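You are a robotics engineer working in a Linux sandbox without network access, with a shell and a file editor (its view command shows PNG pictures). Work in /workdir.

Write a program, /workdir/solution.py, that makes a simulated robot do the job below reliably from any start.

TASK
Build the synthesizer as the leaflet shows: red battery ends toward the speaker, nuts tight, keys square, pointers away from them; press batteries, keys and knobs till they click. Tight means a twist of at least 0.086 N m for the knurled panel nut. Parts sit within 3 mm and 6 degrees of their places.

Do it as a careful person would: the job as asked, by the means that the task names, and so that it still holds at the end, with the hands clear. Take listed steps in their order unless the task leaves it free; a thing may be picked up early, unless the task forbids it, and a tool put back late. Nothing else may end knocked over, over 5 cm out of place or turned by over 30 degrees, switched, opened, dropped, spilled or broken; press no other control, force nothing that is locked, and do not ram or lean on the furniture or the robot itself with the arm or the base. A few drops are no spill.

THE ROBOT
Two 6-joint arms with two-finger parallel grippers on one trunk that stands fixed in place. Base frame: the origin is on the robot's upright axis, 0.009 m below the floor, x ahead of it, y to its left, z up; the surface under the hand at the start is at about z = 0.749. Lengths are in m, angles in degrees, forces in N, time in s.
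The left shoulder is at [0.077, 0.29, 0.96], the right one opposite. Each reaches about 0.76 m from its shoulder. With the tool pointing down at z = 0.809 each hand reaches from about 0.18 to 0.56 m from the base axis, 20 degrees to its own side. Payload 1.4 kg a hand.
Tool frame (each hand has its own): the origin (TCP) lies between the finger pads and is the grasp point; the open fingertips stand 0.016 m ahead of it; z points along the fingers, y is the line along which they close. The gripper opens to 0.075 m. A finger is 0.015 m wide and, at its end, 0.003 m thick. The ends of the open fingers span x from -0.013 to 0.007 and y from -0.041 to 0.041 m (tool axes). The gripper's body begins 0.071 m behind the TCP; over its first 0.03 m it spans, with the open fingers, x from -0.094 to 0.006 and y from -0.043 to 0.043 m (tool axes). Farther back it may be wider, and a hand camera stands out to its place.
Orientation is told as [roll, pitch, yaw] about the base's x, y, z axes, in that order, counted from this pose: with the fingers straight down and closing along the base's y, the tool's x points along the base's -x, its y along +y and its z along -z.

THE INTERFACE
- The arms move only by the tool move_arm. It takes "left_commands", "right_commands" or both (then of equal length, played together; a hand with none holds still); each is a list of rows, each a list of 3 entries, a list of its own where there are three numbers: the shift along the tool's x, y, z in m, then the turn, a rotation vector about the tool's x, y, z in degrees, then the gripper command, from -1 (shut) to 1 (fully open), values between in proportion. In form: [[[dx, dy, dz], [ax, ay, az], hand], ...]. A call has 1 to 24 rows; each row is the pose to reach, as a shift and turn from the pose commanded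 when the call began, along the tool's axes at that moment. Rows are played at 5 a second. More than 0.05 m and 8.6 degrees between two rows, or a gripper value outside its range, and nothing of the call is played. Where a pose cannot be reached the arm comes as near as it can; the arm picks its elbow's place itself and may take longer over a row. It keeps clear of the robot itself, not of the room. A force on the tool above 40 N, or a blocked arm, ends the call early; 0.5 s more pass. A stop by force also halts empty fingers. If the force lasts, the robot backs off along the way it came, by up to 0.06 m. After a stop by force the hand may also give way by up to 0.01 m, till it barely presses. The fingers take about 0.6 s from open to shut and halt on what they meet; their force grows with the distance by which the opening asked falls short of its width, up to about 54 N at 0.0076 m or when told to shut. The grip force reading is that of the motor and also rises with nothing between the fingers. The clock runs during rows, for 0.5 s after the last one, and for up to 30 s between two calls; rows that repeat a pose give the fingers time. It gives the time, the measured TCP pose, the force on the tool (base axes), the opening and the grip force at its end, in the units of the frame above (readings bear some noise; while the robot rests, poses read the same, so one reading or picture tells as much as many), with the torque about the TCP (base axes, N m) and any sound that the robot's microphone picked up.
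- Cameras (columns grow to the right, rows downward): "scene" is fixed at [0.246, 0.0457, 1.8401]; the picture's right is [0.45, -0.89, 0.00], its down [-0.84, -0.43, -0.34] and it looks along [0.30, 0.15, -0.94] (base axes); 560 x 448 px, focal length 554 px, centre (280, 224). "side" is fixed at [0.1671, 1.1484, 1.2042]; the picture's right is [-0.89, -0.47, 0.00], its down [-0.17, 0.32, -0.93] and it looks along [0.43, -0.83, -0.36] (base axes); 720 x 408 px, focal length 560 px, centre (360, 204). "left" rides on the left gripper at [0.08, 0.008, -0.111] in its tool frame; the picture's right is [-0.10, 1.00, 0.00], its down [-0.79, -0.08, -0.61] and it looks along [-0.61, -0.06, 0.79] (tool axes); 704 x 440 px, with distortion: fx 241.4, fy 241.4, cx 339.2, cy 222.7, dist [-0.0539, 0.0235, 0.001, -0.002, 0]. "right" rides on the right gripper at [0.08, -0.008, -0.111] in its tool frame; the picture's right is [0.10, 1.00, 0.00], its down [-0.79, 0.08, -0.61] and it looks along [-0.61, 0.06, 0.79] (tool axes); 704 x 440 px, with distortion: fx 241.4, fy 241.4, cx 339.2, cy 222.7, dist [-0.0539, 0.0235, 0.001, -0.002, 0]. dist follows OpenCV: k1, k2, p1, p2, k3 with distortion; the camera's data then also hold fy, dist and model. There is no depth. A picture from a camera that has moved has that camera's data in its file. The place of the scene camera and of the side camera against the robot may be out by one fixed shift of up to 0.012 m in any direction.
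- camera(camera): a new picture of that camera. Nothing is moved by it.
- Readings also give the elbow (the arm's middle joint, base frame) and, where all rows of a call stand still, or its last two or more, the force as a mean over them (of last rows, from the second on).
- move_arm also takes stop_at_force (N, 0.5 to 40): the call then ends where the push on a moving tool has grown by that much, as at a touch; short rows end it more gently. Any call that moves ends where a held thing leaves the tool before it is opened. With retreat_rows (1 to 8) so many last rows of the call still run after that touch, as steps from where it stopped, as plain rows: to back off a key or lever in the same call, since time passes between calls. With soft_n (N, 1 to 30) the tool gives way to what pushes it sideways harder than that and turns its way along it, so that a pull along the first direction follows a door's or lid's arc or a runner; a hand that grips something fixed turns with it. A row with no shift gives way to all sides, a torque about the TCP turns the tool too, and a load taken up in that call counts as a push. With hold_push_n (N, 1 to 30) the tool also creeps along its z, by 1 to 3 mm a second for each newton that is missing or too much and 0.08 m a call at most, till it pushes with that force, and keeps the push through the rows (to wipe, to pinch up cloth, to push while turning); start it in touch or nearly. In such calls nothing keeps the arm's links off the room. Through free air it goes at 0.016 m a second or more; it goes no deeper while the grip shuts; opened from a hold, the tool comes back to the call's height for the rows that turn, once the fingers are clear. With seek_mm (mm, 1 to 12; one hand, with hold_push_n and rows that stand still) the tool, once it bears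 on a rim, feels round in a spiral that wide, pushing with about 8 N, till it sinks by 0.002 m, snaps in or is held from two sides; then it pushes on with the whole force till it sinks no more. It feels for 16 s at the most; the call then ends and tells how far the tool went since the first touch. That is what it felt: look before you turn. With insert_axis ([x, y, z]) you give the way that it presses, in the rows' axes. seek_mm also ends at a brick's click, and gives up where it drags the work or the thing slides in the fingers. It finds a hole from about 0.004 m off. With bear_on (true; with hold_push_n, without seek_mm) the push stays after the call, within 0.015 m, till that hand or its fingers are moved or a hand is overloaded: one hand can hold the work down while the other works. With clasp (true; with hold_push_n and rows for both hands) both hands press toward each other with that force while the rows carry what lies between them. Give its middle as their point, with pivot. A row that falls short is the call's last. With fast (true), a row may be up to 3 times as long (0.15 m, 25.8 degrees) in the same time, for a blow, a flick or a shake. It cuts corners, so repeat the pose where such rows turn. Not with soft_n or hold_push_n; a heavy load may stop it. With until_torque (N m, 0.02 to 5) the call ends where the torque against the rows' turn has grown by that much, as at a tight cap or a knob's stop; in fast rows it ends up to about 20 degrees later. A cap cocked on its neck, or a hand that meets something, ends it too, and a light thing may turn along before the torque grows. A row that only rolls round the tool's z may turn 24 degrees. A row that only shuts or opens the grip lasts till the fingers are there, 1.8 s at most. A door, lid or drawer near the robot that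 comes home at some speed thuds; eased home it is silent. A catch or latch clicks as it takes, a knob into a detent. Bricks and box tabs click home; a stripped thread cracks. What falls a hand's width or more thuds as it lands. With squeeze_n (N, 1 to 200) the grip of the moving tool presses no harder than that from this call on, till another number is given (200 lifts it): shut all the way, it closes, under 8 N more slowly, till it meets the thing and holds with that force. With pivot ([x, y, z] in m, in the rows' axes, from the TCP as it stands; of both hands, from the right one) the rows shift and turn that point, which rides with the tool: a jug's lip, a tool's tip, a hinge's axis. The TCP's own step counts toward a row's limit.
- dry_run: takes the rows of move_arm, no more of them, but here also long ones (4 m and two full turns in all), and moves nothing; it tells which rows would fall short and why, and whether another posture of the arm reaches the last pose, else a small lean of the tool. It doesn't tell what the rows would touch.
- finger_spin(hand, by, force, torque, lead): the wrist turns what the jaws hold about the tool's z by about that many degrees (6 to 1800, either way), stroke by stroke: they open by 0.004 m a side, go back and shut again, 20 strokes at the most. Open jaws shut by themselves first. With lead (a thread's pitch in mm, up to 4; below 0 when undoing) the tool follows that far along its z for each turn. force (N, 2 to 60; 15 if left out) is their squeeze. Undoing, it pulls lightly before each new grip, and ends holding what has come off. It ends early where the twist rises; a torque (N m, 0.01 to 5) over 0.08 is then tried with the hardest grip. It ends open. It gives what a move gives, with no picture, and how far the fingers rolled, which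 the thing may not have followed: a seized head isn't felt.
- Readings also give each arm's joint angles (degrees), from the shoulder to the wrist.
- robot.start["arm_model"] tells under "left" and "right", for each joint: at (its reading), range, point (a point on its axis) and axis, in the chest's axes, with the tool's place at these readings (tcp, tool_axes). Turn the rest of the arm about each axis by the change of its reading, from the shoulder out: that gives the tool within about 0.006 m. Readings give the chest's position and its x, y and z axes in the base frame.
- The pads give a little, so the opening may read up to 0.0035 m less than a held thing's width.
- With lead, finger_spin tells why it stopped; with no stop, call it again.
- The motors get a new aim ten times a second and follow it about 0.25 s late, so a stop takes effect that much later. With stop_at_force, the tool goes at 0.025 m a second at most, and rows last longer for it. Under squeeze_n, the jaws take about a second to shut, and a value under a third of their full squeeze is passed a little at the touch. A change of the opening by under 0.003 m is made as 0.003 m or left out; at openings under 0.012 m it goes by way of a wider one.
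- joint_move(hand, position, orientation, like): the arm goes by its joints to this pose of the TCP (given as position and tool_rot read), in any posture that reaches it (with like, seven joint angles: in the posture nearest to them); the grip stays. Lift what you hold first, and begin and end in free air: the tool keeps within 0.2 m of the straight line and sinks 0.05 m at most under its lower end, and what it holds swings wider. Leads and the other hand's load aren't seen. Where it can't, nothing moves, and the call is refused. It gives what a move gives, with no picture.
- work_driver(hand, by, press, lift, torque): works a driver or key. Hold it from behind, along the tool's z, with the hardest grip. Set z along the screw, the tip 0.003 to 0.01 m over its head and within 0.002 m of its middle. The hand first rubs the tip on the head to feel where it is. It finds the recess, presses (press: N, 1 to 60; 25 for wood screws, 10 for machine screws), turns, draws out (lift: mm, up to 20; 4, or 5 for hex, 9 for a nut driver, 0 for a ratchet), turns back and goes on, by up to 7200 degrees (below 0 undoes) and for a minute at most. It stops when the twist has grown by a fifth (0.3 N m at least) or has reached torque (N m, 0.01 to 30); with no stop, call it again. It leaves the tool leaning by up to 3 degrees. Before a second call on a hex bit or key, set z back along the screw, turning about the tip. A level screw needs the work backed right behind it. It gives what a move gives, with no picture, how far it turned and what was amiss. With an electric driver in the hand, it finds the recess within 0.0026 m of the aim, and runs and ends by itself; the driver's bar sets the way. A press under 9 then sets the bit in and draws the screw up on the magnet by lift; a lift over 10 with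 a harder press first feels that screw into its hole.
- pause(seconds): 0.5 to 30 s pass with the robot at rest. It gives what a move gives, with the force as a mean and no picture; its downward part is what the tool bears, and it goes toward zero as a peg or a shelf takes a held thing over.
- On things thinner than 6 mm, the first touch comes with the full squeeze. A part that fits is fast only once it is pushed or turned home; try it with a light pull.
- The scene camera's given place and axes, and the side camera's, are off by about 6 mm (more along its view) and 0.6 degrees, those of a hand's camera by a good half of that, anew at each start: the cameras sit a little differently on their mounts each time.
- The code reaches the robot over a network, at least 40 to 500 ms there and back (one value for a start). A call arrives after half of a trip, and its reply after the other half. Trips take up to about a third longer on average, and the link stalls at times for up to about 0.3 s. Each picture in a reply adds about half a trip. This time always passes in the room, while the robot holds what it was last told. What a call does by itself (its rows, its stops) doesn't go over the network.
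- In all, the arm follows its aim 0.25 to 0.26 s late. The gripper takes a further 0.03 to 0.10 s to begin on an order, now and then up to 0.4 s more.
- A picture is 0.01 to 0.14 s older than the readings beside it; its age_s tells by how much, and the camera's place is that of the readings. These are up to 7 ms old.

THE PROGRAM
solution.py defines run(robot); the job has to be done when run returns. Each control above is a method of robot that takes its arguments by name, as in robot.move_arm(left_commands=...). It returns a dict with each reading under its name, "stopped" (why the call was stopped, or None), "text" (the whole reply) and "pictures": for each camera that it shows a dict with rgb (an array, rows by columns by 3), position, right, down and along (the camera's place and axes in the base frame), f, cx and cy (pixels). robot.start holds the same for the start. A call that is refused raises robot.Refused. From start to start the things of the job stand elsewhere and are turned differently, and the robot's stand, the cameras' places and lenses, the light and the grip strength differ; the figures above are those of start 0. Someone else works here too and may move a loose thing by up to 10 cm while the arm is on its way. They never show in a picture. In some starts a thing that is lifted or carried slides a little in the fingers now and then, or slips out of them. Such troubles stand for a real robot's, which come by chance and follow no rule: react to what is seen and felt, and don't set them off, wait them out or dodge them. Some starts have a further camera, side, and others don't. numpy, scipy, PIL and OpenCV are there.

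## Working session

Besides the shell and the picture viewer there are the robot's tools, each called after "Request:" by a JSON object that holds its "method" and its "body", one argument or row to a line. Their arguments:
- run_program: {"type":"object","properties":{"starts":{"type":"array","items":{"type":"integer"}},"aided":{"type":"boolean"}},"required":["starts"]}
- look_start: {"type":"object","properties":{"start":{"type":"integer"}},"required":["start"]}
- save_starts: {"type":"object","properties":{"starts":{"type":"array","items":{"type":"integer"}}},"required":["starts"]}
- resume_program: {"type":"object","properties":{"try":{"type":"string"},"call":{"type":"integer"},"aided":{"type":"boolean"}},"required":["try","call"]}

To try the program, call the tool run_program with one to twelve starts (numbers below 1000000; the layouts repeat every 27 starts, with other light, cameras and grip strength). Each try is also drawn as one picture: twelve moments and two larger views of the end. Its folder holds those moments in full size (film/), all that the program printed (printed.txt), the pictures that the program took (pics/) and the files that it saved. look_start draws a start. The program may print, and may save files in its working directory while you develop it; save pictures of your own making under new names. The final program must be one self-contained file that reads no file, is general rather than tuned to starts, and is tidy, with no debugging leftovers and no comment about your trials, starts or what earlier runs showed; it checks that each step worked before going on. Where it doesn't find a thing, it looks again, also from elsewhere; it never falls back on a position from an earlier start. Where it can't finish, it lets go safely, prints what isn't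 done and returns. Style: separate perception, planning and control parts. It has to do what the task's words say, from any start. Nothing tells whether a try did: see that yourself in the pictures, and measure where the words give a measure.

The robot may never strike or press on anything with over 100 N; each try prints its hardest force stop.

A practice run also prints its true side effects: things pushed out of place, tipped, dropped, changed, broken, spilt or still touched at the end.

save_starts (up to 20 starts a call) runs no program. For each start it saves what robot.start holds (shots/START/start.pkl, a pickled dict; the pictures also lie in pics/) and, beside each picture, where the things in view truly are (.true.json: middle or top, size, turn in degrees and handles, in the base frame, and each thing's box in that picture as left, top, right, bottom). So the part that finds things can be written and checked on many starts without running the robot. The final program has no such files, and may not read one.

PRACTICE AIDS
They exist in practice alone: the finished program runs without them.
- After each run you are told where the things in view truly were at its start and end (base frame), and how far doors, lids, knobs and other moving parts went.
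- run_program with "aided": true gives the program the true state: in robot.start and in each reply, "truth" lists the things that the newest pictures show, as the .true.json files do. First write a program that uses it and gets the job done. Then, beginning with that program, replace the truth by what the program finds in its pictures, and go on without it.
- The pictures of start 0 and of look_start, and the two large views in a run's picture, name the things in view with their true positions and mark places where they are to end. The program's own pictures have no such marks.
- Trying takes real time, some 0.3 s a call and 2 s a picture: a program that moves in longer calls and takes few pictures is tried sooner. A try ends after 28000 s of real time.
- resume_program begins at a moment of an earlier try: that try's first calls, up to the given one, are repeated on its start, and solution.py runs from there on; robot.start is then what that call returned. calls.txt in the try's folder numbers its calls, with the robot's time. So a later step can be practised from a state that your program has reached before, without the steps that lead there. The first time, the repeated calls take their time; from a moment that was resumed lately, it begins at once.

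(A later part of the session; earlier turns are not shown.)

```bash
cd /workdir && wc -l parts/*.py dev/*.py tools/*.py && cat build.py
```

```text
   158 parts/a_geometry.py
   201 parts/b_shapes.py
   337 parts/c_track.py
    82 parts/d_scene.py
   207 parts/e_find.py
   178 parts/f_plan.py
   126 parts/g_control.py
    54 dev/aid.py
    16 dev/e1.py
    37 dev/e2.py
    56 dev/e3.py
    25 dev/e4.py
    50 dev/log.py
     7 tools/an1.py
    36 tools/bp0.py
    28 tools/cal0.py
     4 tools/crop.py
    20 tools/dith.py
    14 tools/fi0.py
    50 tools/fi1.py
    18 tools/find0.py
    30 tools/ident.py
    20 tools/ident2.py
    29 tools/kin0.py
    16 tools/lib.py
    12 tools/mont.py
    32 tools/pl0.py
    21 tools/plan0.py
    29 tools/replay.py
    31 tools/stack.py
    17 tools/surv.py
     8 tools/truth.py
    31 tools/tune.py
  1980 total
import sys,glob
src='\n\n'.join(open(f).read() for f in sorted(glob.glob('/workdir/parts/[a-y]_*.py')))
for f in sys.argv[1:]: src+='\n\n'+open(f'/workdir/dev/{f}.py').read()
compile(src,'solution.py','exec'); open('/workdir/solution.py','w').write(src); print(src.count('\n'),'lines')
```

```bash
cd /workdir && cat parts/a_geometry.py parts/b_shapes.py
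```

```text
"""Builds the synthesizer kit with two arms, guided by the hand cameras.

Parts of this file: geometry, shapes, perception, planning, control, the job.
Lengths are in mm and angles in degrees; poses are 4x4 matrices, and a twist
is a small change of pose (three mm, three radians).
"""
import functools
import itertools
from collections import namedtuple

import cv2
import numpy as np
from numpy.linalg import inv, norm
from scipy.spatial import ConvexHull
from scipy.spatial.transform import Rotation

# =============================================================================
# Geometry
# =============================================================================

X, Y, Z = range(3)
UP = np.array([0.0, 0.0, 1.0])
FINGERS_DOWN = np.diag([-1.0, 1.0, -1.0, 1.0])


def pose(rotation, position=(0, 0, 0)):
    result = np.eye(4)
    result[:3, :3], result[:3, 3] = rotation, position
    return result


def shift(x=0.0, y=0.0, z=0.0):
    """A translation; arrays give a stack of them."""
    offset = np.stack(np.broadcast_arrays(x, y, z), -1)
    result = np.tile(np.eye(4), offset.shape[:-1] + (1, 1))
    result[..., :3, 3] = offset
    return result


def turn(axis, degrees):
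    """A rotation about X, Y or Z; an array of angles gives a stack of them."""
    angle = np.radians(degrees)
    i, j = (axis + 1) % 3, (axis + 2) % 3
    result = np.tile(np.eye(4), np.shape(angle) + (1, 1))
    result[..., i, i] = result[..., j, j] = np.cos(angle)
    result[..., j, i], result[..., i, j] = np.sin(angle), -np.sin(angle)
    return result


def combine(*stacks):
    """All products of one pose from each stack."""
    result = np.eye(4)[None]
    for stack in stacks:
        result = (result[:, None] @ np.reshape(stack, (1, -1, 4, 4))).reshape(-1, 4, 4)
    return result


def carry(frame, points):
    """Points given in a frame (or in each of a stack), in that frame's parent."""
    return np.atleast_2d(points) @ np.swapaxes(frame[..., :3, :3], -1, -2) + frame[..., None, :3, 3]


def unit(vectors):
    return vectors / np.maximum(norm(vectors, axis=-1, keepdims=True), 1e-12)


def moved(frame, twist):
    return frame @ pose(Rotation.from_rotvec(twist[3:]).as_matrix(), twist[:3])


def twist_between(first, second):
    change = inv(first) @ second
    return np.r_[change[:3, 3], Rotation.from_matrix(change[:3, :3]).as_rotvec()]


def adjoint(frame):
    """The matrix that takes a twist from a frame into its parent."""
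    rotation, (x, y, z) = frame[:3, :3], frame[:3, 3]
    result = np.zeros((6, 6))
    result[:3, :3] = result[3:, 3:] = rotation
    result[:3, 3:] = np.array([[0, -z, y], [z, 0, -x], [-y, x, 0]]) @ rotation
    return result


def doubt(mm, degrees, frame=np.eye(4)):
    """Covariance of a frame's own twist, from deviations along its parent's axes."""
    axes = adjoint(pose(frame[:3, :3].T))
    return axes @ np.diag(np.r_[np.ones(3) * mm, np.radians(np.ones(3) * degrees)] ** 2) @ axes.T


def heading(vector):
    return np.degrees(np.arctan2(vector[..., Y], vector[..., X]))


def lean(frame):
    """Angle between a frame's z and its parent's."""
    return np.degrees(np.arccos(np.clip(frame[..., Z, Z], -1, 1)))


def wrapped(degrees, period=360):
    return (degrees + period / 2) % period - period / 2


def aligned(frame, own, wanted):
    """The frame turned in place, the shortest way, so that direction own becomes wanted."""
    rotation = Rotation.align_vectors([wanted], [own])[0].as_matrix()
    return pose(rotation @ frame[:3, :3], frame[:3, 3])


def levelled(frame):
    return aligned(frame, frame[:3, Z], UP)


SHOULDERS = {"left": np.array([60.0, 300.0, 960.0]), "right": np.array([60.0, -300.0, 960.0])}
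JOINT_AXES = (Z, Y, Y, Y, X, Z)
LINKS = np.array([[0, 0, 0], [20, 0, 0], [0, 0, 264], [-60, 0, 245], [0, 0, 74], [0, 0, 0], [44, 0, 166.3]])
LINK_MASSES = np.array([0, 1.5, 1.0, 0.45, 0.4, 0.7])
LINK_CENTRES = np.array([[0, 0, 0], [0, 0, 130], [-50, 0, 120], [0, 0, 60], [0, 0, 20], [0, 0, 70]])


def joint_frames(side, joints):
    """The frames of the six joints and, last, of the tool."""
    frame, frames = shift(*SHOULDERS[side]), []
    for link, axis, angle in zip(shift(*LINKS.T), JOINT_AXES + (Z,), [*joints, 0]):
        frame = frame @ link @ turn(axis, angle)
        frames.append(frame)
    return np.array(frames)


def joint_twists(frames):
    """Columns: the twist in the base frame for one radian of each joint."""
    axes = frames[range(6), :3, JOINT_AXES]
    return np.c_[np.cross(frames[:6, :3, 3], axes), axes].T


def gravity_torques(frames):
    """What the arm's own weight does to each joint, in N m."""
    weights = -9.81 * LINK_MASSES[:, None] * UP
    wrenches = np.c_[weights, np.cross(carry(frames[:6], LINK_CENTRES[:, None])[:, 0], weights)]
    return (joint_twists(frames).T * np.cumsum(wrenches[::-1], 0)[::-1]).sum(1) / 1000


def solve_joints(side, tool):
    """Joint angles for a tool pose or a stack of them; NaN where out of reach."""
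    wrist = carry(tool, -LINKS[6])[..., 0, :] - SHOULDERS[side]
    swing = heading(wrist)
    local = turn(Z, -swing) @ tool
    pitch = np.arctan2(local[..., X, Z], local[..., Z, Z]) % (2 * np.pi)
    out = norm(wrist[..., :2], axis=-1) - LINKS[1, X] - LINKS[4, Z] * np.sin(pitch)
    up = wrist[..., Z] - LINKS[4, Z] * np.cos(pitch)
    upper, fore = norm(LINKS[2]), norm(LINKS[3])
    cosine = (out ** 2 + up ** 2 - upper ** 2 - fore ** 2) / (2 * upper * fore)
    bend = np.arccos(np.where(abs(cosine) <= 1, cosine, np.nan))
    shoulder = np.arctan2(out, up) - np.arctan2(fore * np.sin(bend), upper + fore * cosine)
    elbow = bend + np.arctan2(-LINKS[3, X], LINKS[3, Z])
    sideways = -np.arcsin(np.clip(local[..., Y, Z], -1, 1))
    roll = np.arctan2(local[..., Y, X], local[..., Y, Y])
    return np.degrees(np.stack([np.radians(swing), shoulder, elbow, pitch - shoulder - elbow, sideways, roll], -1))
# =============================================================================
# Shapes: the kit, the trays and the gripper as sets of convex solids
# =============================================================================

COLOURS = {
    "wood": (120, 78, 60), "black": (45, 45, 48), "white": (235, 235, 230), "red": (200, 40, 40),
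    "yellow": (215, 190, 45), "green": (35, 135, 65), "blue": (35, 80, 190), "teal": (40, 160, 125),
    "slate": (60, 60, 66), "pale": (190, 190, 185), "pine": (225, 200, 160), "felt": (120, 115, 112),
    "rubber": (20, 20, 20), None: (np.nan,) * 3}


class Solid:
    """The convex hull of points. Its silhouette shows in pictures, with creases also its sharp edges."""

    def __init__(self, points, colour=None, creases=False, weight=1.0):
        self.points = np.array(points, float)
        self.colour = colour
        hull = ConvexHull(self.points)
        planes = hull.equations
        self.planes = planes[np.unique(planes.round(3) + 0.0, axis=0, return_index=True)[1]]
        pairs = np.c_[np.repeat(np.arange(len(planes)), 3), hull.neighbors.ravel()]
        corners = np.stack([np.roll(hull.simplices, k, 1) for k in (-1, -2)], -1).reshape(-1, 2)
        cosine = planes[pairs, :3].prod(1).sum(1)
        keep = (pairs[:, 0] < pairs[:, 1]) & (cosine < 0.9999) & (weight > 0)
        if np.ptp(self.points[:, Z]) < 0.4:
            keep &= (planes[pairs, Z] > 0.99).any(1)
            creases = True
        self.edges, self.sides = self.points[corners[keep]], planes[pairs[keep]]
        self.sharp = (cosine[keep] < 0.6) & creases
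        self.weights = np.full(keep.sum(), weight)

    def hit(self, eye, rays):
        """How many ray lengths from the eye each ray enters; inf where it misses."""
        slope = rays @ self.planes[:, :3].T + 1e-12
        reach = -(self.planes[:, :3] @ eye + self.planes[:, 3]) / slope
        enter = np.where(slope < 0, reach, -np.inf).max(1)
        leave = np.where(slope > 0, reach, np.inf).min(1)
        return np.where((enter > 0) & (enter < leave), enter, np.inf)


def in_bounds(points, cloud, margin):
    return ((points > cloud.min(0) - margin) & (points < cloud.max(0) + margin)).all(1)


class Shape:
    def __init__(self, solids):
        self.solids = solids
        self.points, self.edges, self.sides, self.sharp, self.weights = (
            np.concatenate([getattr(solid, field) for solid in solids])
            for field in ("points", "edges", "sides", "sharp", "weights"))
        self.centres = np.array([solid.points.mean(0) for solid in solids])
        self.radii = np.array([norm(s.points - c, axis=1).max() for s, c in zip(solids, self.centres)])
        self.radius = norm(self.points, axis=1).max()

    def cast(self, eye, rays, depth, colour):
        """Enters into depth and colour where this shape is the nearest that the rays meet."""
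        towards = self.centres - eye
        near = (towards @ unit(rays).T) ** 2 > ((towards ** 2).sum(1) - self.radii ** 2)[:, None]
        for index in np.flatnonzero(near.any(1)):
            which = np.flatnonzero(near[index])
            reach = self.solids[index].hit(eye, rays[which])
            nearer = reach < depth[which]
            depth[which[nearer]] = reach[nearer]
            colour[which[nearer]] = COLOURS[self.solids[index].colour]

    def distance(self, points, most):
        """About how far each point lies outside the shape, up to most; below zero inside it."""
        result = np.full(len(points), float(most))
        near = np.flatnonzero(in_bounds(points, self.points, most))
        nearby = points[near]
        for solid in self.solids if len(near) else []:
            which = near[in_bounds(nearby, solid.points, most)]
            result[which] = np.minimum(result[which], (points[which] @ solid.planes[:, :3].T + solid.planes[:, 3]).max(1))
        return result


def block(x, y, length, width, bottom, top, colour=None, bevel=0.0, **style):
    half = np.array([length, width, top - bottom]) / 2
    corners = np.array(list(itertools.product((-1, 1), repeat=3)))
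    points = np.vstack([corners * (half - bevel * (1 - axis)) for axis in np.eye(3)])
    return Solid(points + [x, y, (top + bottom) / 2], colour, **style)


def lathe(x, y, profile, colour=None, facets=20, **style):
    """An upright round solid from (radius, height) pairs."""
    circle = turn(Z, np.arange(facets) * 360 / facets)[:, :3, X] * 1.008
    return Solid(np.vstack([circle * radius + [x, y, z] for radius, z in profile]), colour, **style)


def drum(x, y, radius, bottom, top, colour=None, **style):
    return lathe(x, y, [(radius, bottom), (radius, top)], colour, **style)


STUDS = (-118, 118)
HOLDERS = (-70, -8)
SPEAKER_RING = 68
KEY_PLACES = [(x, -14) for x in (-80, -40, 0, 40, 80)]
KNOB_PLACES = {"red": (-60, 13), "yellow": (-20, 13), "green": (20, 13), "blue": (60, 13)}
TRAY_SIZE, TRAY_HEIGHT = (274, 260), 8


def plinth_shape():
    solids = [block(0, 0, 260, 79.5, 0.5, 18, "wood", bevel=2, weight=0.5),
              drum(SPEAKER_RING, 0, 14.9, 18, 22.3, "black"), drum(SPEAKER_RING, 0, 12.4, 22.3, 22.35, weight=0.3)]
    for x in STUDS:
        solids += [drum(x, 0, 5.4, 18, 41.5, facets=6), lathe(x, 0, [(2.35, 41.5), (2.35, 64.3), (1.3, 65.3)])]
    for x in HOLDERS:
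        solids += [block(x, -25, 55.6, 14.5, 18, 18.1, "white"), block(x - 19.2, -25, 9.4, 2.4, 18, 18.2, "black"),
                   block(x + 19.2, -25, 9.4, 2.4, 18, 18.2, "red"), block(x + 19.2, -25, 2.4, 9.4, 18, 18.2, "red"),
                   block(x, 0, 55.6, 16.8, 18, 20.4, "black")]
        solids += [block(x + along, y, 5.8, 2.7, 18, 29.3, "black") for along in (-17, 17) for y in (-9.1, 9.1)]
        solids += [block(x + along, 0, 2.5, 9.3, 18, 32.3) for along in (-27.6, 27.6)]
    return Shape(solids)


def board_shape():
    solids = [block(0, 0, 251.8, 57.6, 0, 1.8, "green", weight=0.6)]
    for x in STUDS:
        solids += [drum(x, 0, 5.9, 1.8, 9.3, creases=True), drum(x, 0, 2.8, 9.3, 9.35)]
    for x, y in KEY_PLACES:
        solids += [block(x, y, 13.6, 13.6, 1.8, 9, "black"), lathe(x, y, [(3, 9), (3, 22.1), (1.5, 23.6)], "pale")]
    for x, y in KNOB_PLACES.values():
        solids += [block(x, y, 12.5, 12.5, 1.8, 8.8, "blue"), lathe(x, y, [(2.75, 8.8), (2.75, 23), (1.5, 24.4)])]
    return Shape(solids)


def panel_shape():
    solids = [block(0, 0, 251.7, 57.6, 0, 3, "slate", weight=0.6)]
    solids += [drum(x, 0, 2.75, 3, 3.05) for x in STUDS] + [drum(x, y, 3.95, 3, 3.05) for x, y in KEY_PLACES]
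    for colour, (x, y) in KNOB_PLACES.items():
        solids += [drum(x, y, 12.8, 3, 3.03, colour), drum(x, y, 9.5, 3, 3.06, "slate"), drum(x, y, 3.95, 3, 3.1)]
    return Shape(solids)


def battery_shape():
    """It lies along x, the red end ahead."""
    standing = [drum(0, 0, 7.1, -25, 12.3, "teal"), lathe(0, 0, [(7.1, 12.3), (7.1, 22.8), (6, 23.8)], "red")]
    return Shape([Solid(carry(turn(Y, 90), solid.points), solid.colour) for solid in standing])


def speaker_shape():
    return Shape([drum(0, 0, 11, -10, 1), drum(0, 0, 20, 1, 10), drum(0, 0, 17.5, 10, 10.05, "black")])


def nut_shape():
    return Shape([drum(0, 0, 5, -6.5, -2.2), drum(0, 0, 8.2, -2.2, 6.5, creases=True), drum(0, 0, 2.4, 6.5, 6.55)])


def key_shape():
    lower, upper = block(0, 0, 17.5, 17.5, -6.5, -4.5, bevel=0.6), block(0, 0, 16.2, 16.2, 4.5, 6.5, bevel=0.6)
    return Shape([Solid(np.vstack([lower.points, upper.points]), "white")])


def knob_shape(colour):
    """The body, and on it the pointer along y."""
    return Shape([lathe(0, 0, [(8.9, -8), (8.5, 8.3)], colour),
                  block(0, 4.4, 3, 7.8, 8.3, 8.4, "black" if colour == "yellow" else "white", weight=2)])


def tray_shape(side):
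    (length, width), floor = TRAY_SIZE, TRAY_HEIGHT
    solids = [block(0, 0, length, width, 0, floor, creases=True, weight=0.3),
              block(0, 0, length - 10, width - 10, floor, floor + 0.05, "felt", weight=0.3)]
    solids += [block(47 if side == "left" else 95, y, 40, 8, floor, 20 if side == "left" else 18, "pine", weight=0.5)
               for y in (-75, 75)]
    if side == "left":
        solids += [drum(-62, -90, 17, floor, 12, "pine", weight=0.5), drum(-62, -90, 12, 12, 12.05, weight=0.5)]
        for y in (78, -7):
            solids += [block(-87.5, y, 12.5, 44, floor, 12, "pine", weight=0.5)]
            solids += [block(-87.5 + a, y + b, 3, 6, floor, 20, "pine", weight=0.3) for a in (-9, 9) for b in (-17, 17)]
    return Shape(solids)


# A finger from tip to root: z, front x, back x, inner y and outer y from the pad's plane.
FINGER = np.array([[14, 5.6, -5, 0, 2.7], [-12, 5.3, -27.8, 0.5, 7.5],
                   [-51.4, 5.9, -65, 3.9, 23.1], [-66, 5.7, -65, 2.8, 23.6]])
FINGERTIP = 14.5


@functools.cache
def finger_shape(opening):
    def section(index, sign):
        z, front, back, inner, outer = FINGER[index]
        return [(x, sign * (opening / 2 + y), z)
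                for x, y in ((front, inner), (back, inner), (front, outer), (back, 0.7 * outer))]
    solids = [Solid(section(k, sign) + section(k + 1, sign), "rubber", weight=k < 2)
              for sign in (-1, 1) for k in range(3)]
    return Shape(solids + [block(-44, 0, 100, 100, -95, -64, "rubber", weight=0),
                           drum(-44, 0, 35, -260, -95, "rubber", facets=8, weight=0)])


def hand_points(openings):
    """Points all over the gripper and its camera for each opening, and the room that each point should keep."""
    heights = np.array([FINGERTIP, 12, 9, 5, 0, -6, -13, -22, -33, -46])
    front, back, inner, outer = (np.interp(-heights, -FINGER[:, 0], column) for column in FINGER.T[1:])
    edges = ((front, inner), (back, inner), (front, outer), (back, 0.7 * outer), ((front + back) / 2, 0.9 * outer))
    finger = np.vstack([np.c_[x, y, heights] for x, y in edges]) + np.multiply.outer(openings, [[0, 0.5, 0]])
    rest = np.array([*itertools.product((-94, -65, 6), (-43, 0, 43), [-71]), (55, 0, -118),
                     *itertools.product((74, 102), (-20, 0, 20), [-108])])
    points = np.concatenate([finger, finger * [1, -1, 1], np.broadcast_to(rest, finger.shape[:-2] + rest.shape)], -2)
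    return points, 0.03 * (FINGERTIP - points[..., Z])
```

```bash
cd /workdir && cat parts/c_track.py parts/d_scene.py
```

```text
# =============================================================================
# Perception 1: fitting a shape's edges to a picture
# =============================================================================

class Picture:
    """A camera's picture and its lens. Points are given in the camera's frame."""

    def __init__(self, data):
        self.rgb = data["rgb"]
        self.size = np.array(self.rgb.shape[1::-1])
        self.focal, self.centre = data["f"], np.array([data["cx"], data["cy"]])
        self.distortion = np.array(data.get("dist", np.zeros(5)), float)
        axes = Rotation.from_matrix(np.transpose([data["right"], data["down"], data["along"]]))
        self.reported = pose(axes.as_matrix(), np.multiply(data["position"], 1000))
        self.covered = np.zeros(self.rgb.shape[:2], np.uint8)
        self.smooth = cv2.GaussianBlur(self.rgb.astype(np.float32), (0, 0), 0.7)
        self.blurs = {}

    def project(self, points):
        x, y = np.moveaxis(points[..., :2] / np.maximum(points[..., 2:], 1), -1, 0)
        k1, k2, p1, p2, k3 = self.distortion
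        r = np.minimum(x * x + y * y, 6)
        gain = 1 + r * (k1 + r * (k2 + r * k3)) + np.clip(2 * (p1 * y + p2 * x), -0.1, 0.1)
        return np.stack([x * gain + p2 * r, y * gain + p1 * r], -1) * self.focal + self.centre

    def rays(self, pixels):
        flat = (np.reshape(pixels, (-1, 1, 2)) - self.centre) / self.focal
        return np.c_[cv2.undistortPoints(flat, np.eye(3), self.distortion)[:, 0], np.ones(len(flat))]

    def sample(self, pixels, image=None):
        """Colours at a two-dimensional array of pixel positions."""
        return cv2.remap(self.smooth if image is None else image, pixels.astype(np.float32), None,
                         cv2.INTER_LINEAR, borderMode=cv2.BORDER_REPLICATE)

    def log_blur(self, pixels):
        if pixels not in self.blurs:
            self.blurs[pixels] = cv2.GaussianBlur(cv2.log(self.smooth + 25), (0, 0), pixels)
        return self.blurs[pixels]

    def shows(self, points):
        pixels = self.project(points)
        inside = (points[..., Z] > 20) & (pixels > 3).all(-1) & (pixels < self.size - 4).all(-1)
        column, row = pixels[inside].astype(int).T
        inside[inside] = self.covered[row, column] == 0
        return inside

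    def cover(self, shape, view):
        """Marks where the camera's own gripper hides the view."""
        for solid in shape.solids:
            points = carry(view, solid.points)
            if points[:, Z].min() > 5:
                between = (points[:, None] + points[None]).reshape(-1, 3) / 2
                cv2.fillConvexPoly(self.covered, cv2.convexHull(self.project(between).round().astype(np.int32)), 1)
        self.covered[int(0.7 * self.size[1]):] = 1
        self.covered = cv2.dilate(self.covered, np.ones((5, 5), np.uint8))


def trace(placed, rays):
    """Depth and colour that rays from the camera meet among (shape, view) pairs."""
    depth, colour = np.full(len(rays), np.inf), np.full((len(rays), 3), np.nan)
    directions = unit(rays)
    for shape, view in placed:
        middle = view[:3, 3]
        if (directions @ middle).max() ** 2 > middle @ middle - shape.radius ** 2:
            shape.cast(-middle @ view[:3, :3], rays @ view[:3, :3], depth, colour)
    return depth, colour


class Outline:
    """Points on those edges of a shape that a picture should show, view being its pose in the camera."""
    FEWEST = 8

    def __init__(self, picture, shape, view, others, spacing):
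        self.picture = picture
        first, second = (shape.sides @ inv(view)[:, 3] > 0).T
        shown = (first != second) | (first & second & shape.sharp)
        edges = shape.edges[shown]
        ends = np.clip(picture.project(carry(view, edges)), -300, 1000)
        counts = norm(ends[:, 0] - ends[:, 1], axis=1) * shape.weights[shown] / spacing
        run = np.r_[0, np.cumsum(counts)]
        marks = np.arange(0.5, run[-1])
        index = np.searchsorted(run, marks) - 1
        along = edges[index, 1] - edges[index, 0]
        self.points = edges[index, 0] + along * ((marks - run[index]) / counts[index])[:, None]
        self.along, self.contrast = unit(along), np.zeros_like(along)
        self.keep(picture.shows(carry(view, self.points)))
        if len(self.points):
            self.drop_hidden(view, [(shape, view)] + others)
        self.share = len(self.points) / max(len(marks), 1)
        self.usable = len(self.points) >= self.FEWEST

    def keep(self, which):
        self.points, self.along, self.contrast = self.points[which], self.along[which], self.contrast[which]

    def drop_hidden(self, view, placed):
        """Also notes which way the colour should change across each edge, where that is known."""
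        pixels, normals = self.in_picture(view)
        beside = self.picture.rays([pixels - 0.8 * normals, pixels + 0.8 * normals])
        depth, colour = trace(placed, np.vstack([carry(view, self.points), beside]))
        _, before, after = np.split(colour, 3)
        dark_before, dark_after = (side[:, 0] == COLOURS["rubber"][0] for side in (before, after))
        change = np.nan_to_num(after - before) + 200.0 * (dark_before * 1 - dark_after)[:, None]
        self.contrast = unit(change) * (norm(change, axis=1, keepdims=True) > 50)
        self.keep((depth[:len(pixels)] > 0.997) & ~(dark_before & dark_after))

    def in_picture(self, view):
        pixels, ahead = self.picture.project(carry(view, [self.points, self.points + 0.1 * self.along]))
        return pixels, unit(ahead - pixels)[:, ::-1] * [1, -1]

    def motion(self, view, directions):
        """How far each point moves along a direction in the picture, for each part of a twist."""
        points = carry(view, self.points)
        pull = np.c_[directions, -(directions * points[:, :2]).sum(1) / points[:, Z]]
        pull = pull * self.picture.focal / points[:, 2:] @ view[:3, :3]
        return np.c_[pull, np.cross(self.points, pull)]

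    def match(self, view, span):
        """The likeliest edge within span pixels of each point: its place, normal and strength."""
        pixels, normals = self.in_picture(view)
        steps = np.arange(-span - 1.5, span + 1.6, 0.5)
        line = pixels[:, None] + normals[:, None] * steps[:, None]
        profile = sum(self.picture.sample(line + normals[:, None, ::-1] * [k, -k]) for k in (-1, 0, 1)) / 3
        change = profile[:, 2:] - profile[:, :-2]
        slope = norm(change, axis=2)
        middle, steps = slope[:, 1:-1], steps[2:-2]
        peak = (middle >= slope[:, 2:]) & (middle > slope[:, :-2]) & (middle > 4)
        peak &= (change[:, 1:-1] * self.contrast[:, None]).sum(2) >= 0.3 * middle * self.contrast.any(1)[:, None]
        relative = (middle / (profile[:, 2:-2].mean(2) + 25)) ** 2
        strength = peak * relative / (relative + 0.01)
        best = (strength * np.exp(-0.85 * (steps / span) ** 2)).argmax(1)
        rows = np.arange(len(best))
        low, top, high = (slope[rows, best + k] for k in range(3))
        offset = steps[best] + 0.25 * np.clip((low - high) / np.minimum(low - 2 * top + high, -1e-6), -1, 1)
        return pixels + normals * offset[:, None], normals, strength[rows, best]


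Fit = namedtuple("Fit", "score view share information pull")


def refine(picture, shape, others, expected, spread, view):
    """Moves a view till the shape's edges lie on the picture's, held to the expected view by its spread."""
    spacing = np.clip(shape.radius * picture.focal / norm(view[:3, 3]) / 12, 1.2, 3)
    stiffness = inv(spread + doubt(0.3, 0.1))
    for spans in ((3.5, 2.5), (2, 2)):
        outline = Outline(picture, shape, view, others, spacing)
        if not outline.usable:
            return Fit(0, view, 0, None, None)
        trust = 12 / (1 + len(outline.points) / 40)
        for span in spans:
            found, normals, strength = outline.match(view, span)
            motion = outline.motion(view, normals)
            for _ in range(3):
                miss = ((found - picture.project(carry(view, outline.points))) * normals).sum(1)
                weighted = motion.T * trust * strength / (1 + (miss / (0.4 * span)) ** 2) ** 2
                information, pull = weighted @ motion, weighted @ miss
                step = np.linalg.solve(information + stiffness, pull - stiffness @ twist_between(expected, view))
                view = moved(view, step)
    score = (strength * np.exp(-0.8 * miss ** 2)).mean()
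    return Fit(score, view, outline.share, information, pull - information @ step)


def likely_views(picture, shape, others, expected, spread):
    """A coarse-to-fine random search for the few views, within the spread, that lie best on edges."""
    outline = Outline(picture, shape, expected, others, 2)
    if not outline.usable:
        return [expected]
    random = np.random.default_rng(len(outline.points))
    outline.keep(random.permutation(len(outline.points))[:160])
    pixels, normals = (a.astype(np.float32) for a in outline.in_picture(expected))
    root = np.linalg.cholesky(spread + doubt(0.1, 0.01))
    motion = np.stack([outline.motion(expected, normals * 0 + axis) for axis in np.eye(2)], 1).reshape(-1, 6) @ root
    metric = motion.T @ motion / len(pixels)
    reach = np.sqrt(np.trace(metric))
    if reach < 1.5:
        return [expected]
    guesses = np.vstack([np.zeros(6), 1.3 * random.normal(size=(int(min(100 * reach, 1500)), 6))])
    known, contrast = outline.contrast.any(1), outline.contrast.astype(np.float32)
    for blur in np.repeat([b for b in (3.5, 2.4, 1.6) if b < reach / 4] + [1.0], 2):
        image = picture.log_blur(blur)
        places = pixels + (guesses @ motion.T).astype(np.float32).reshape(len(guesses), -1, 2)
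        across = normals * np.float32(blur)
        change = picture.sample(places + across, image) - picture.sample(places - across, image)
        slope = np.where(known, np.einsum("ijk,jk->ij", change, contrast).clip(0),
                         np.sqrt(np.einsum("ijk,ijk->ij", change, change)))
        merit = (slope / (slope + 0.25)).mean(1) - 0.001 * (guesses ** 2).sum(1)
        best = guesses[np.argsort(-merit)[:int(np.clip(2 * reach, 8, 30))]]
        jitter = np.linalg.cholesky(inv(2 * np.eye(6) + 0.75 * metric / blur ** 2))
        guesses = np.vstack([best, np.repeat(best, 20, 0) + random.normal(size=(20 * len(best), 6)) @ jitter.T])
    distinct = []
    for guess in best:
        if all((guess - other) @ metric @ (guess - other) > 6 for other in distinct):
            distinct.append(guess)
    return [moved(expected, root @ guess) for guess in distinct[:3]]


def locate(picture, shape, others, expected, spread):
    fits = [refine(picture, shape, others, expected, spread, view)
            for view in likely_views(picture, shape, others, expected, spread)]
    return max(fits, key=lambda fit: fit.score)


# =============================================================================
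# Perception 2: one Kalman filter over the arms' errors and all poses
# =============================================================================

class Belief:
    """The joint covariance of members that each own some slots and can be corrected."""

    def __init__(self):
        self.covariance = np.zeros((0, 0))
        self.members = []

    def enrol(self, member, covariance):
        size = len(self.covariance)
        self.covariance = np.pad(self.covariance, (0, len(covariance)))
        self.covariance[size:, size:] = covariance
        self.members.append(member)
        return slice(size, size + len(covariance))

    def fade(self, slots, memory, noise):
        """Keeps that share of the errors in these slots and adds fresh ones."""
        self.covariance[slots] *= np.reshape(memory, (-1, 1))
        self.covariance[:, slots] *= memory
        self.covariance[slots, slots] += noise

    def expect(self, camera, body):
        """A body's view in a camera, how it depends on the slots, and its spread."""
        place = body.pose
        sensitivity = adjoint(inv(place)) @ (body.sensitivity() - camera.sensitivity())
        return inv(camera.pose) @ place, sensitivity, sensitivity @ self.covariance @ sensitivity.T

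    def surprise(self, camera, body, fit):
        """By how many standard deviations a fit differs from what was expected."""
        view, _, spread = self.expect(camera, body)
        push = np.linalg.solve(np.eye(6) + fit.information @ spread,
                               fit.information @ twist_between(view, fit.view) + fit.pull)
        return np.sqrt(push @ spread @ push)

    def fuse(self, camera, body, fit):
        total = np.zeros(len(self.covariance))
        for _ in range(3):
            view, sensitivity, spread = self.expect(camera, body)
            gain = self.covariance @ sensitivity.T @ inv(np.eye(6) + fit.information @ spread)
            step = gain @ (fit.information @ (sensitivity @ total - twist_between(fit.view, view)) + fit.pull) - total
            for member in self.members:
                member.correct(step[member.slots])
            total += step
            if abs(step).max() < 1:
                break
        shrunk = self.covariance - gain @ fit.information @ (sensitivity @ self.covariance)
        self.covariance = (shrunk + shrunk.T) / 2


class Body:
    """A thing with a pose in its parent, which is an arm, another body or None."""

    def __init__(self, belief, name, shape=None):
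        self.belief, self.name, self.shape = belief, name, shape
        self.kind = name.split()[-1]
        self.parent, self.local = None, np.eye(4)
        self.slots = belief.enrol(self, np.zeros((6, 6)))

    def put(self, parent, local, spread):
        self.parent, self.local = parent, local
        self.belief.fade(self.slots, 0, spread)
        return self

    def loosen(self, spread):
        self.belief.fade(self.slots, 1, spread)

    def correct(self, step):
        if step.any():
            self.local = moved(self.local, step)

    @property
    def pose(self):
        return self.local if self.parent is None else self.parent.pose @ self.local

    def sensitivity(self):
        result = np.zeros((6, len(self.belief.covariance))) if self.parent is None else self.parent.sensitivity()
        result[:, self.slots] = adjoint(self.pose)
        return result


class ArmModel:
    """Where a tool truly is: the arm sits askew, and its joints are off their readings."""
    MOUNT_PITCH = -0.9
    OFFSET_DOUBT = (0.3, 0.4, 0.5, 2.2, 2, 2.5)
    SAG = np.array([0, 0.06, 0.05, 0.2, 0, 0])
    PLAY = np.array([0, 0, 0, 0.11, 0.17, 0])
    WANDER = np.array([0.13, 0.04, 0.04, 0.07, 0.1, 0.06])

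    def __init__(self, belief, side):
        self.belief, self.side = belief, side
        self.mount = Body(belief, "mount").put(None, shift(*SHOULDERS[side]) @ turn(Y, self.MOUNT_PITCH),
                                               doubt((7, 4, 4), (0.3, 0.5, 0.4)))
        self.errors = np.zeros((2, 6))
        self.slots = belief.enrol(self, np.diag(np.r_[self.OFFSET_DOUBT, self.WANDER] ** 2))
        self.reading, self.opening = np.zeros(6), 0.0
        self.sag = self.frames = None
        self.read(self.reading, self.opening)

    def read(self, joints, opening):
        """New readings. The more the joints have moved, the less is known of their wander."""
        travel = abs(joints - self.reading)
        memory = np.exp(-travel - travel.max() / 10)
        self.belief.fade(slice(self.slots.stop - 6, self.slots.stop), memory,
                         np.diag((1 - memory ** 2) * self.WANDER ** 2))
        self.errors[1] *= memory
        self.reading, self.opening, self.sag = joints, opening, self.sag_at(joints)
        self.correct(np.zeros(12))

    def sag_at(self, joints):
        torques = gravity_torques(joint_frames(self.side, joints))
        return self.SAG * torques + self.PLAY * np.tanh(torques / 0.05)

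    def correct(self, step):
        self.errors += step.reshape(2, 6)
        self.frames = joint_frames(self.side, self.reading + self.errors.sum(0) + self.sag)

    @property
    def askew(self):
        return self.mount.pose @ shift(*-SHOULDERS[self.side])

    @property
    def pose(self):
        return self.askew @ self.frames[-1]

    def sensitivity(self):
        result = self.mount.sensitivity()
        result[:, self.slots] = np.tile(np.radians(joint_twists(self.askew @ self.frames)), 2)
        return result

    def reading_for(self, tool):
        """The joint readings at which the tool truly has this pose; roughly, for a stack of poses."""
        joints = solve_joints(self.side, inv(self.askew) @ tool) - self.errors.sum(0)
        return joints - (self.sag_at(joints) if joints.ndim == 1 else self.sag)
def read_tool(reply, side):
    """The tool's pose as the motors read it."""
    rotation = Rotation.from_euler("xyz", reply[side + "_tool_rot"], degrees=True).as_matrix()
    return pose(rotation, np.multiply(reply[side + "_position"], 1000)) @ FINGERS_DOWN


Shot = namedtuple("Shot", "side picture joints opening")
View = namedtuple("View", "picture camera")


class Scene:
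    """All that is known about the arms, their cameras and the things on the table."""
    TABLE_HEIGHT = 743

    def __init__(self, start):
        self.belief = belief = Belief()
        self.arms = {side: ArmModel(belief, side) for side in SHOULDERS}
        self.mounts, self.cameras, self.fingers = {}, {}, {}
        self.table = Body(belief, "table").put(None, shift(z=self.TABLE_HEIGHT), doubt((0, 0, 10), 0))
        self.trays = [Body(belief, side + " tray", tray_shape(side)) for side in SHOULDERS]
        self.plinth = Body(belief, "plinth", plinth_shape())
        self.batteries = [Body(belief, "battery", battery_shape()) for _ in HOLDERS]
        self.speaker = Body(belief, "speaker", speaker_shape())
        self.board = Body(belief, "circuit board", board_shape())
        self.panel = Body(belief, "front panel", panel_shape())
        self.nuts = [Body(belief, "nut", nut_shape()) for _ in STUDS]
        self.knobs = [Body(belief, colour + " knob", knob_shape(colour)) for colour in KNOB_PLACES]
        self.keys = [Body(belief, "key", key_shape()) for _ in KEY_PLACES]
        self.parts = [self.plinth, *self.batteries, self.speaker, self.board, self.panel,
                      *self.nuts, *self.knobs, *self.keys]
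        for side, arm in self.arms.items():
            tool = read_tool(start, side)
            arm.read(solve_joints(side, tool), 1000 * start[side + "_opening"])
            self.mounts[side] = inv(tool) @ Picture(start["pictures"][side]).reported
            self.cameras[side] = Body(belief, "camera").put(arm, self.mounts[side], doubt((2, 2, 4), 0.25))
            self.fingers[side] = Body(belief, "fingers").put(arm, np.eye(4), doubt(0.3, 0.1))

    def shot(self, side, data):
        picture = Picture(data)
        joints = solve_joints(side, picture.reported @ inv(self.mounts[side]))
        return Shot(side, picture, joints, self.arms[side].opening)

    def recall(self, shot):
        """Sets the arm's model to the moment of a shot; gives the picture with the camera's pose."""
        self.arms[shot.side].read(shot.joints, shot.opening)
        return View(shot.picture, self.cameras[shot.side].pose)

    def mask_gripper(self, shot):
        shot.picture.covered[:] = 0
        shot.picture.cover(finger_shape(round(shot.opening)), inv(self.cameras[shot.side].local))

    def known(self, without=None):
        return [body for body in self.trays + self.parts if body.parent and body is not without]

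    def floor(self, points, without=None):
        """The height of the topmost known surface at each point of the table."""
        points = np.c_[points[:, :2], np.full(len(points), self.table.pose[Z, 3])]
        above = points.mean(0) + 1e5 * UP
        depth, _ = trace(self.placed(shift(*above), without), points - above)
        return points[:, Z] + 1e5 * (1 - np.minimum(depth, 1))

    def placed(self, camera, without):
        """The shapes around, with their views in a camera."""
        return [(body.shape, inv(camera) @ body.pose) for body in self.known(without)]

    def measure(self, shot, body):
        camera = self.cameras[shot.side]
        expected, _, spread = self.belief.expect(camera, body)
        return locate(shot.picture, body.shape, self.placed(camera.pose, body), expected, spread)

    def track(self, shot, body, least=0.42, share=0.0):
        """Corrects all estimates by a body's edges in a shot; gives the fit, or None if it isn't seen there."""
        fit, camera = self.measure(shot, body), self.cameras[shot.side]
        if fit.score < least or fit.share < share or self.belief.surprise(camera, body, fit) > 7:
            return None
        self.belief.fuse(camera, body, fit)
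        return fit

    def track_fingers(self, shot):
        """Finds how the camera sits on its hand from the fingers' outline."""
        self.fingers[shot.side].shape = finger_shape(shot.opening)
        return self.track(shot, self.fingers[shot.side], 0.6)
```

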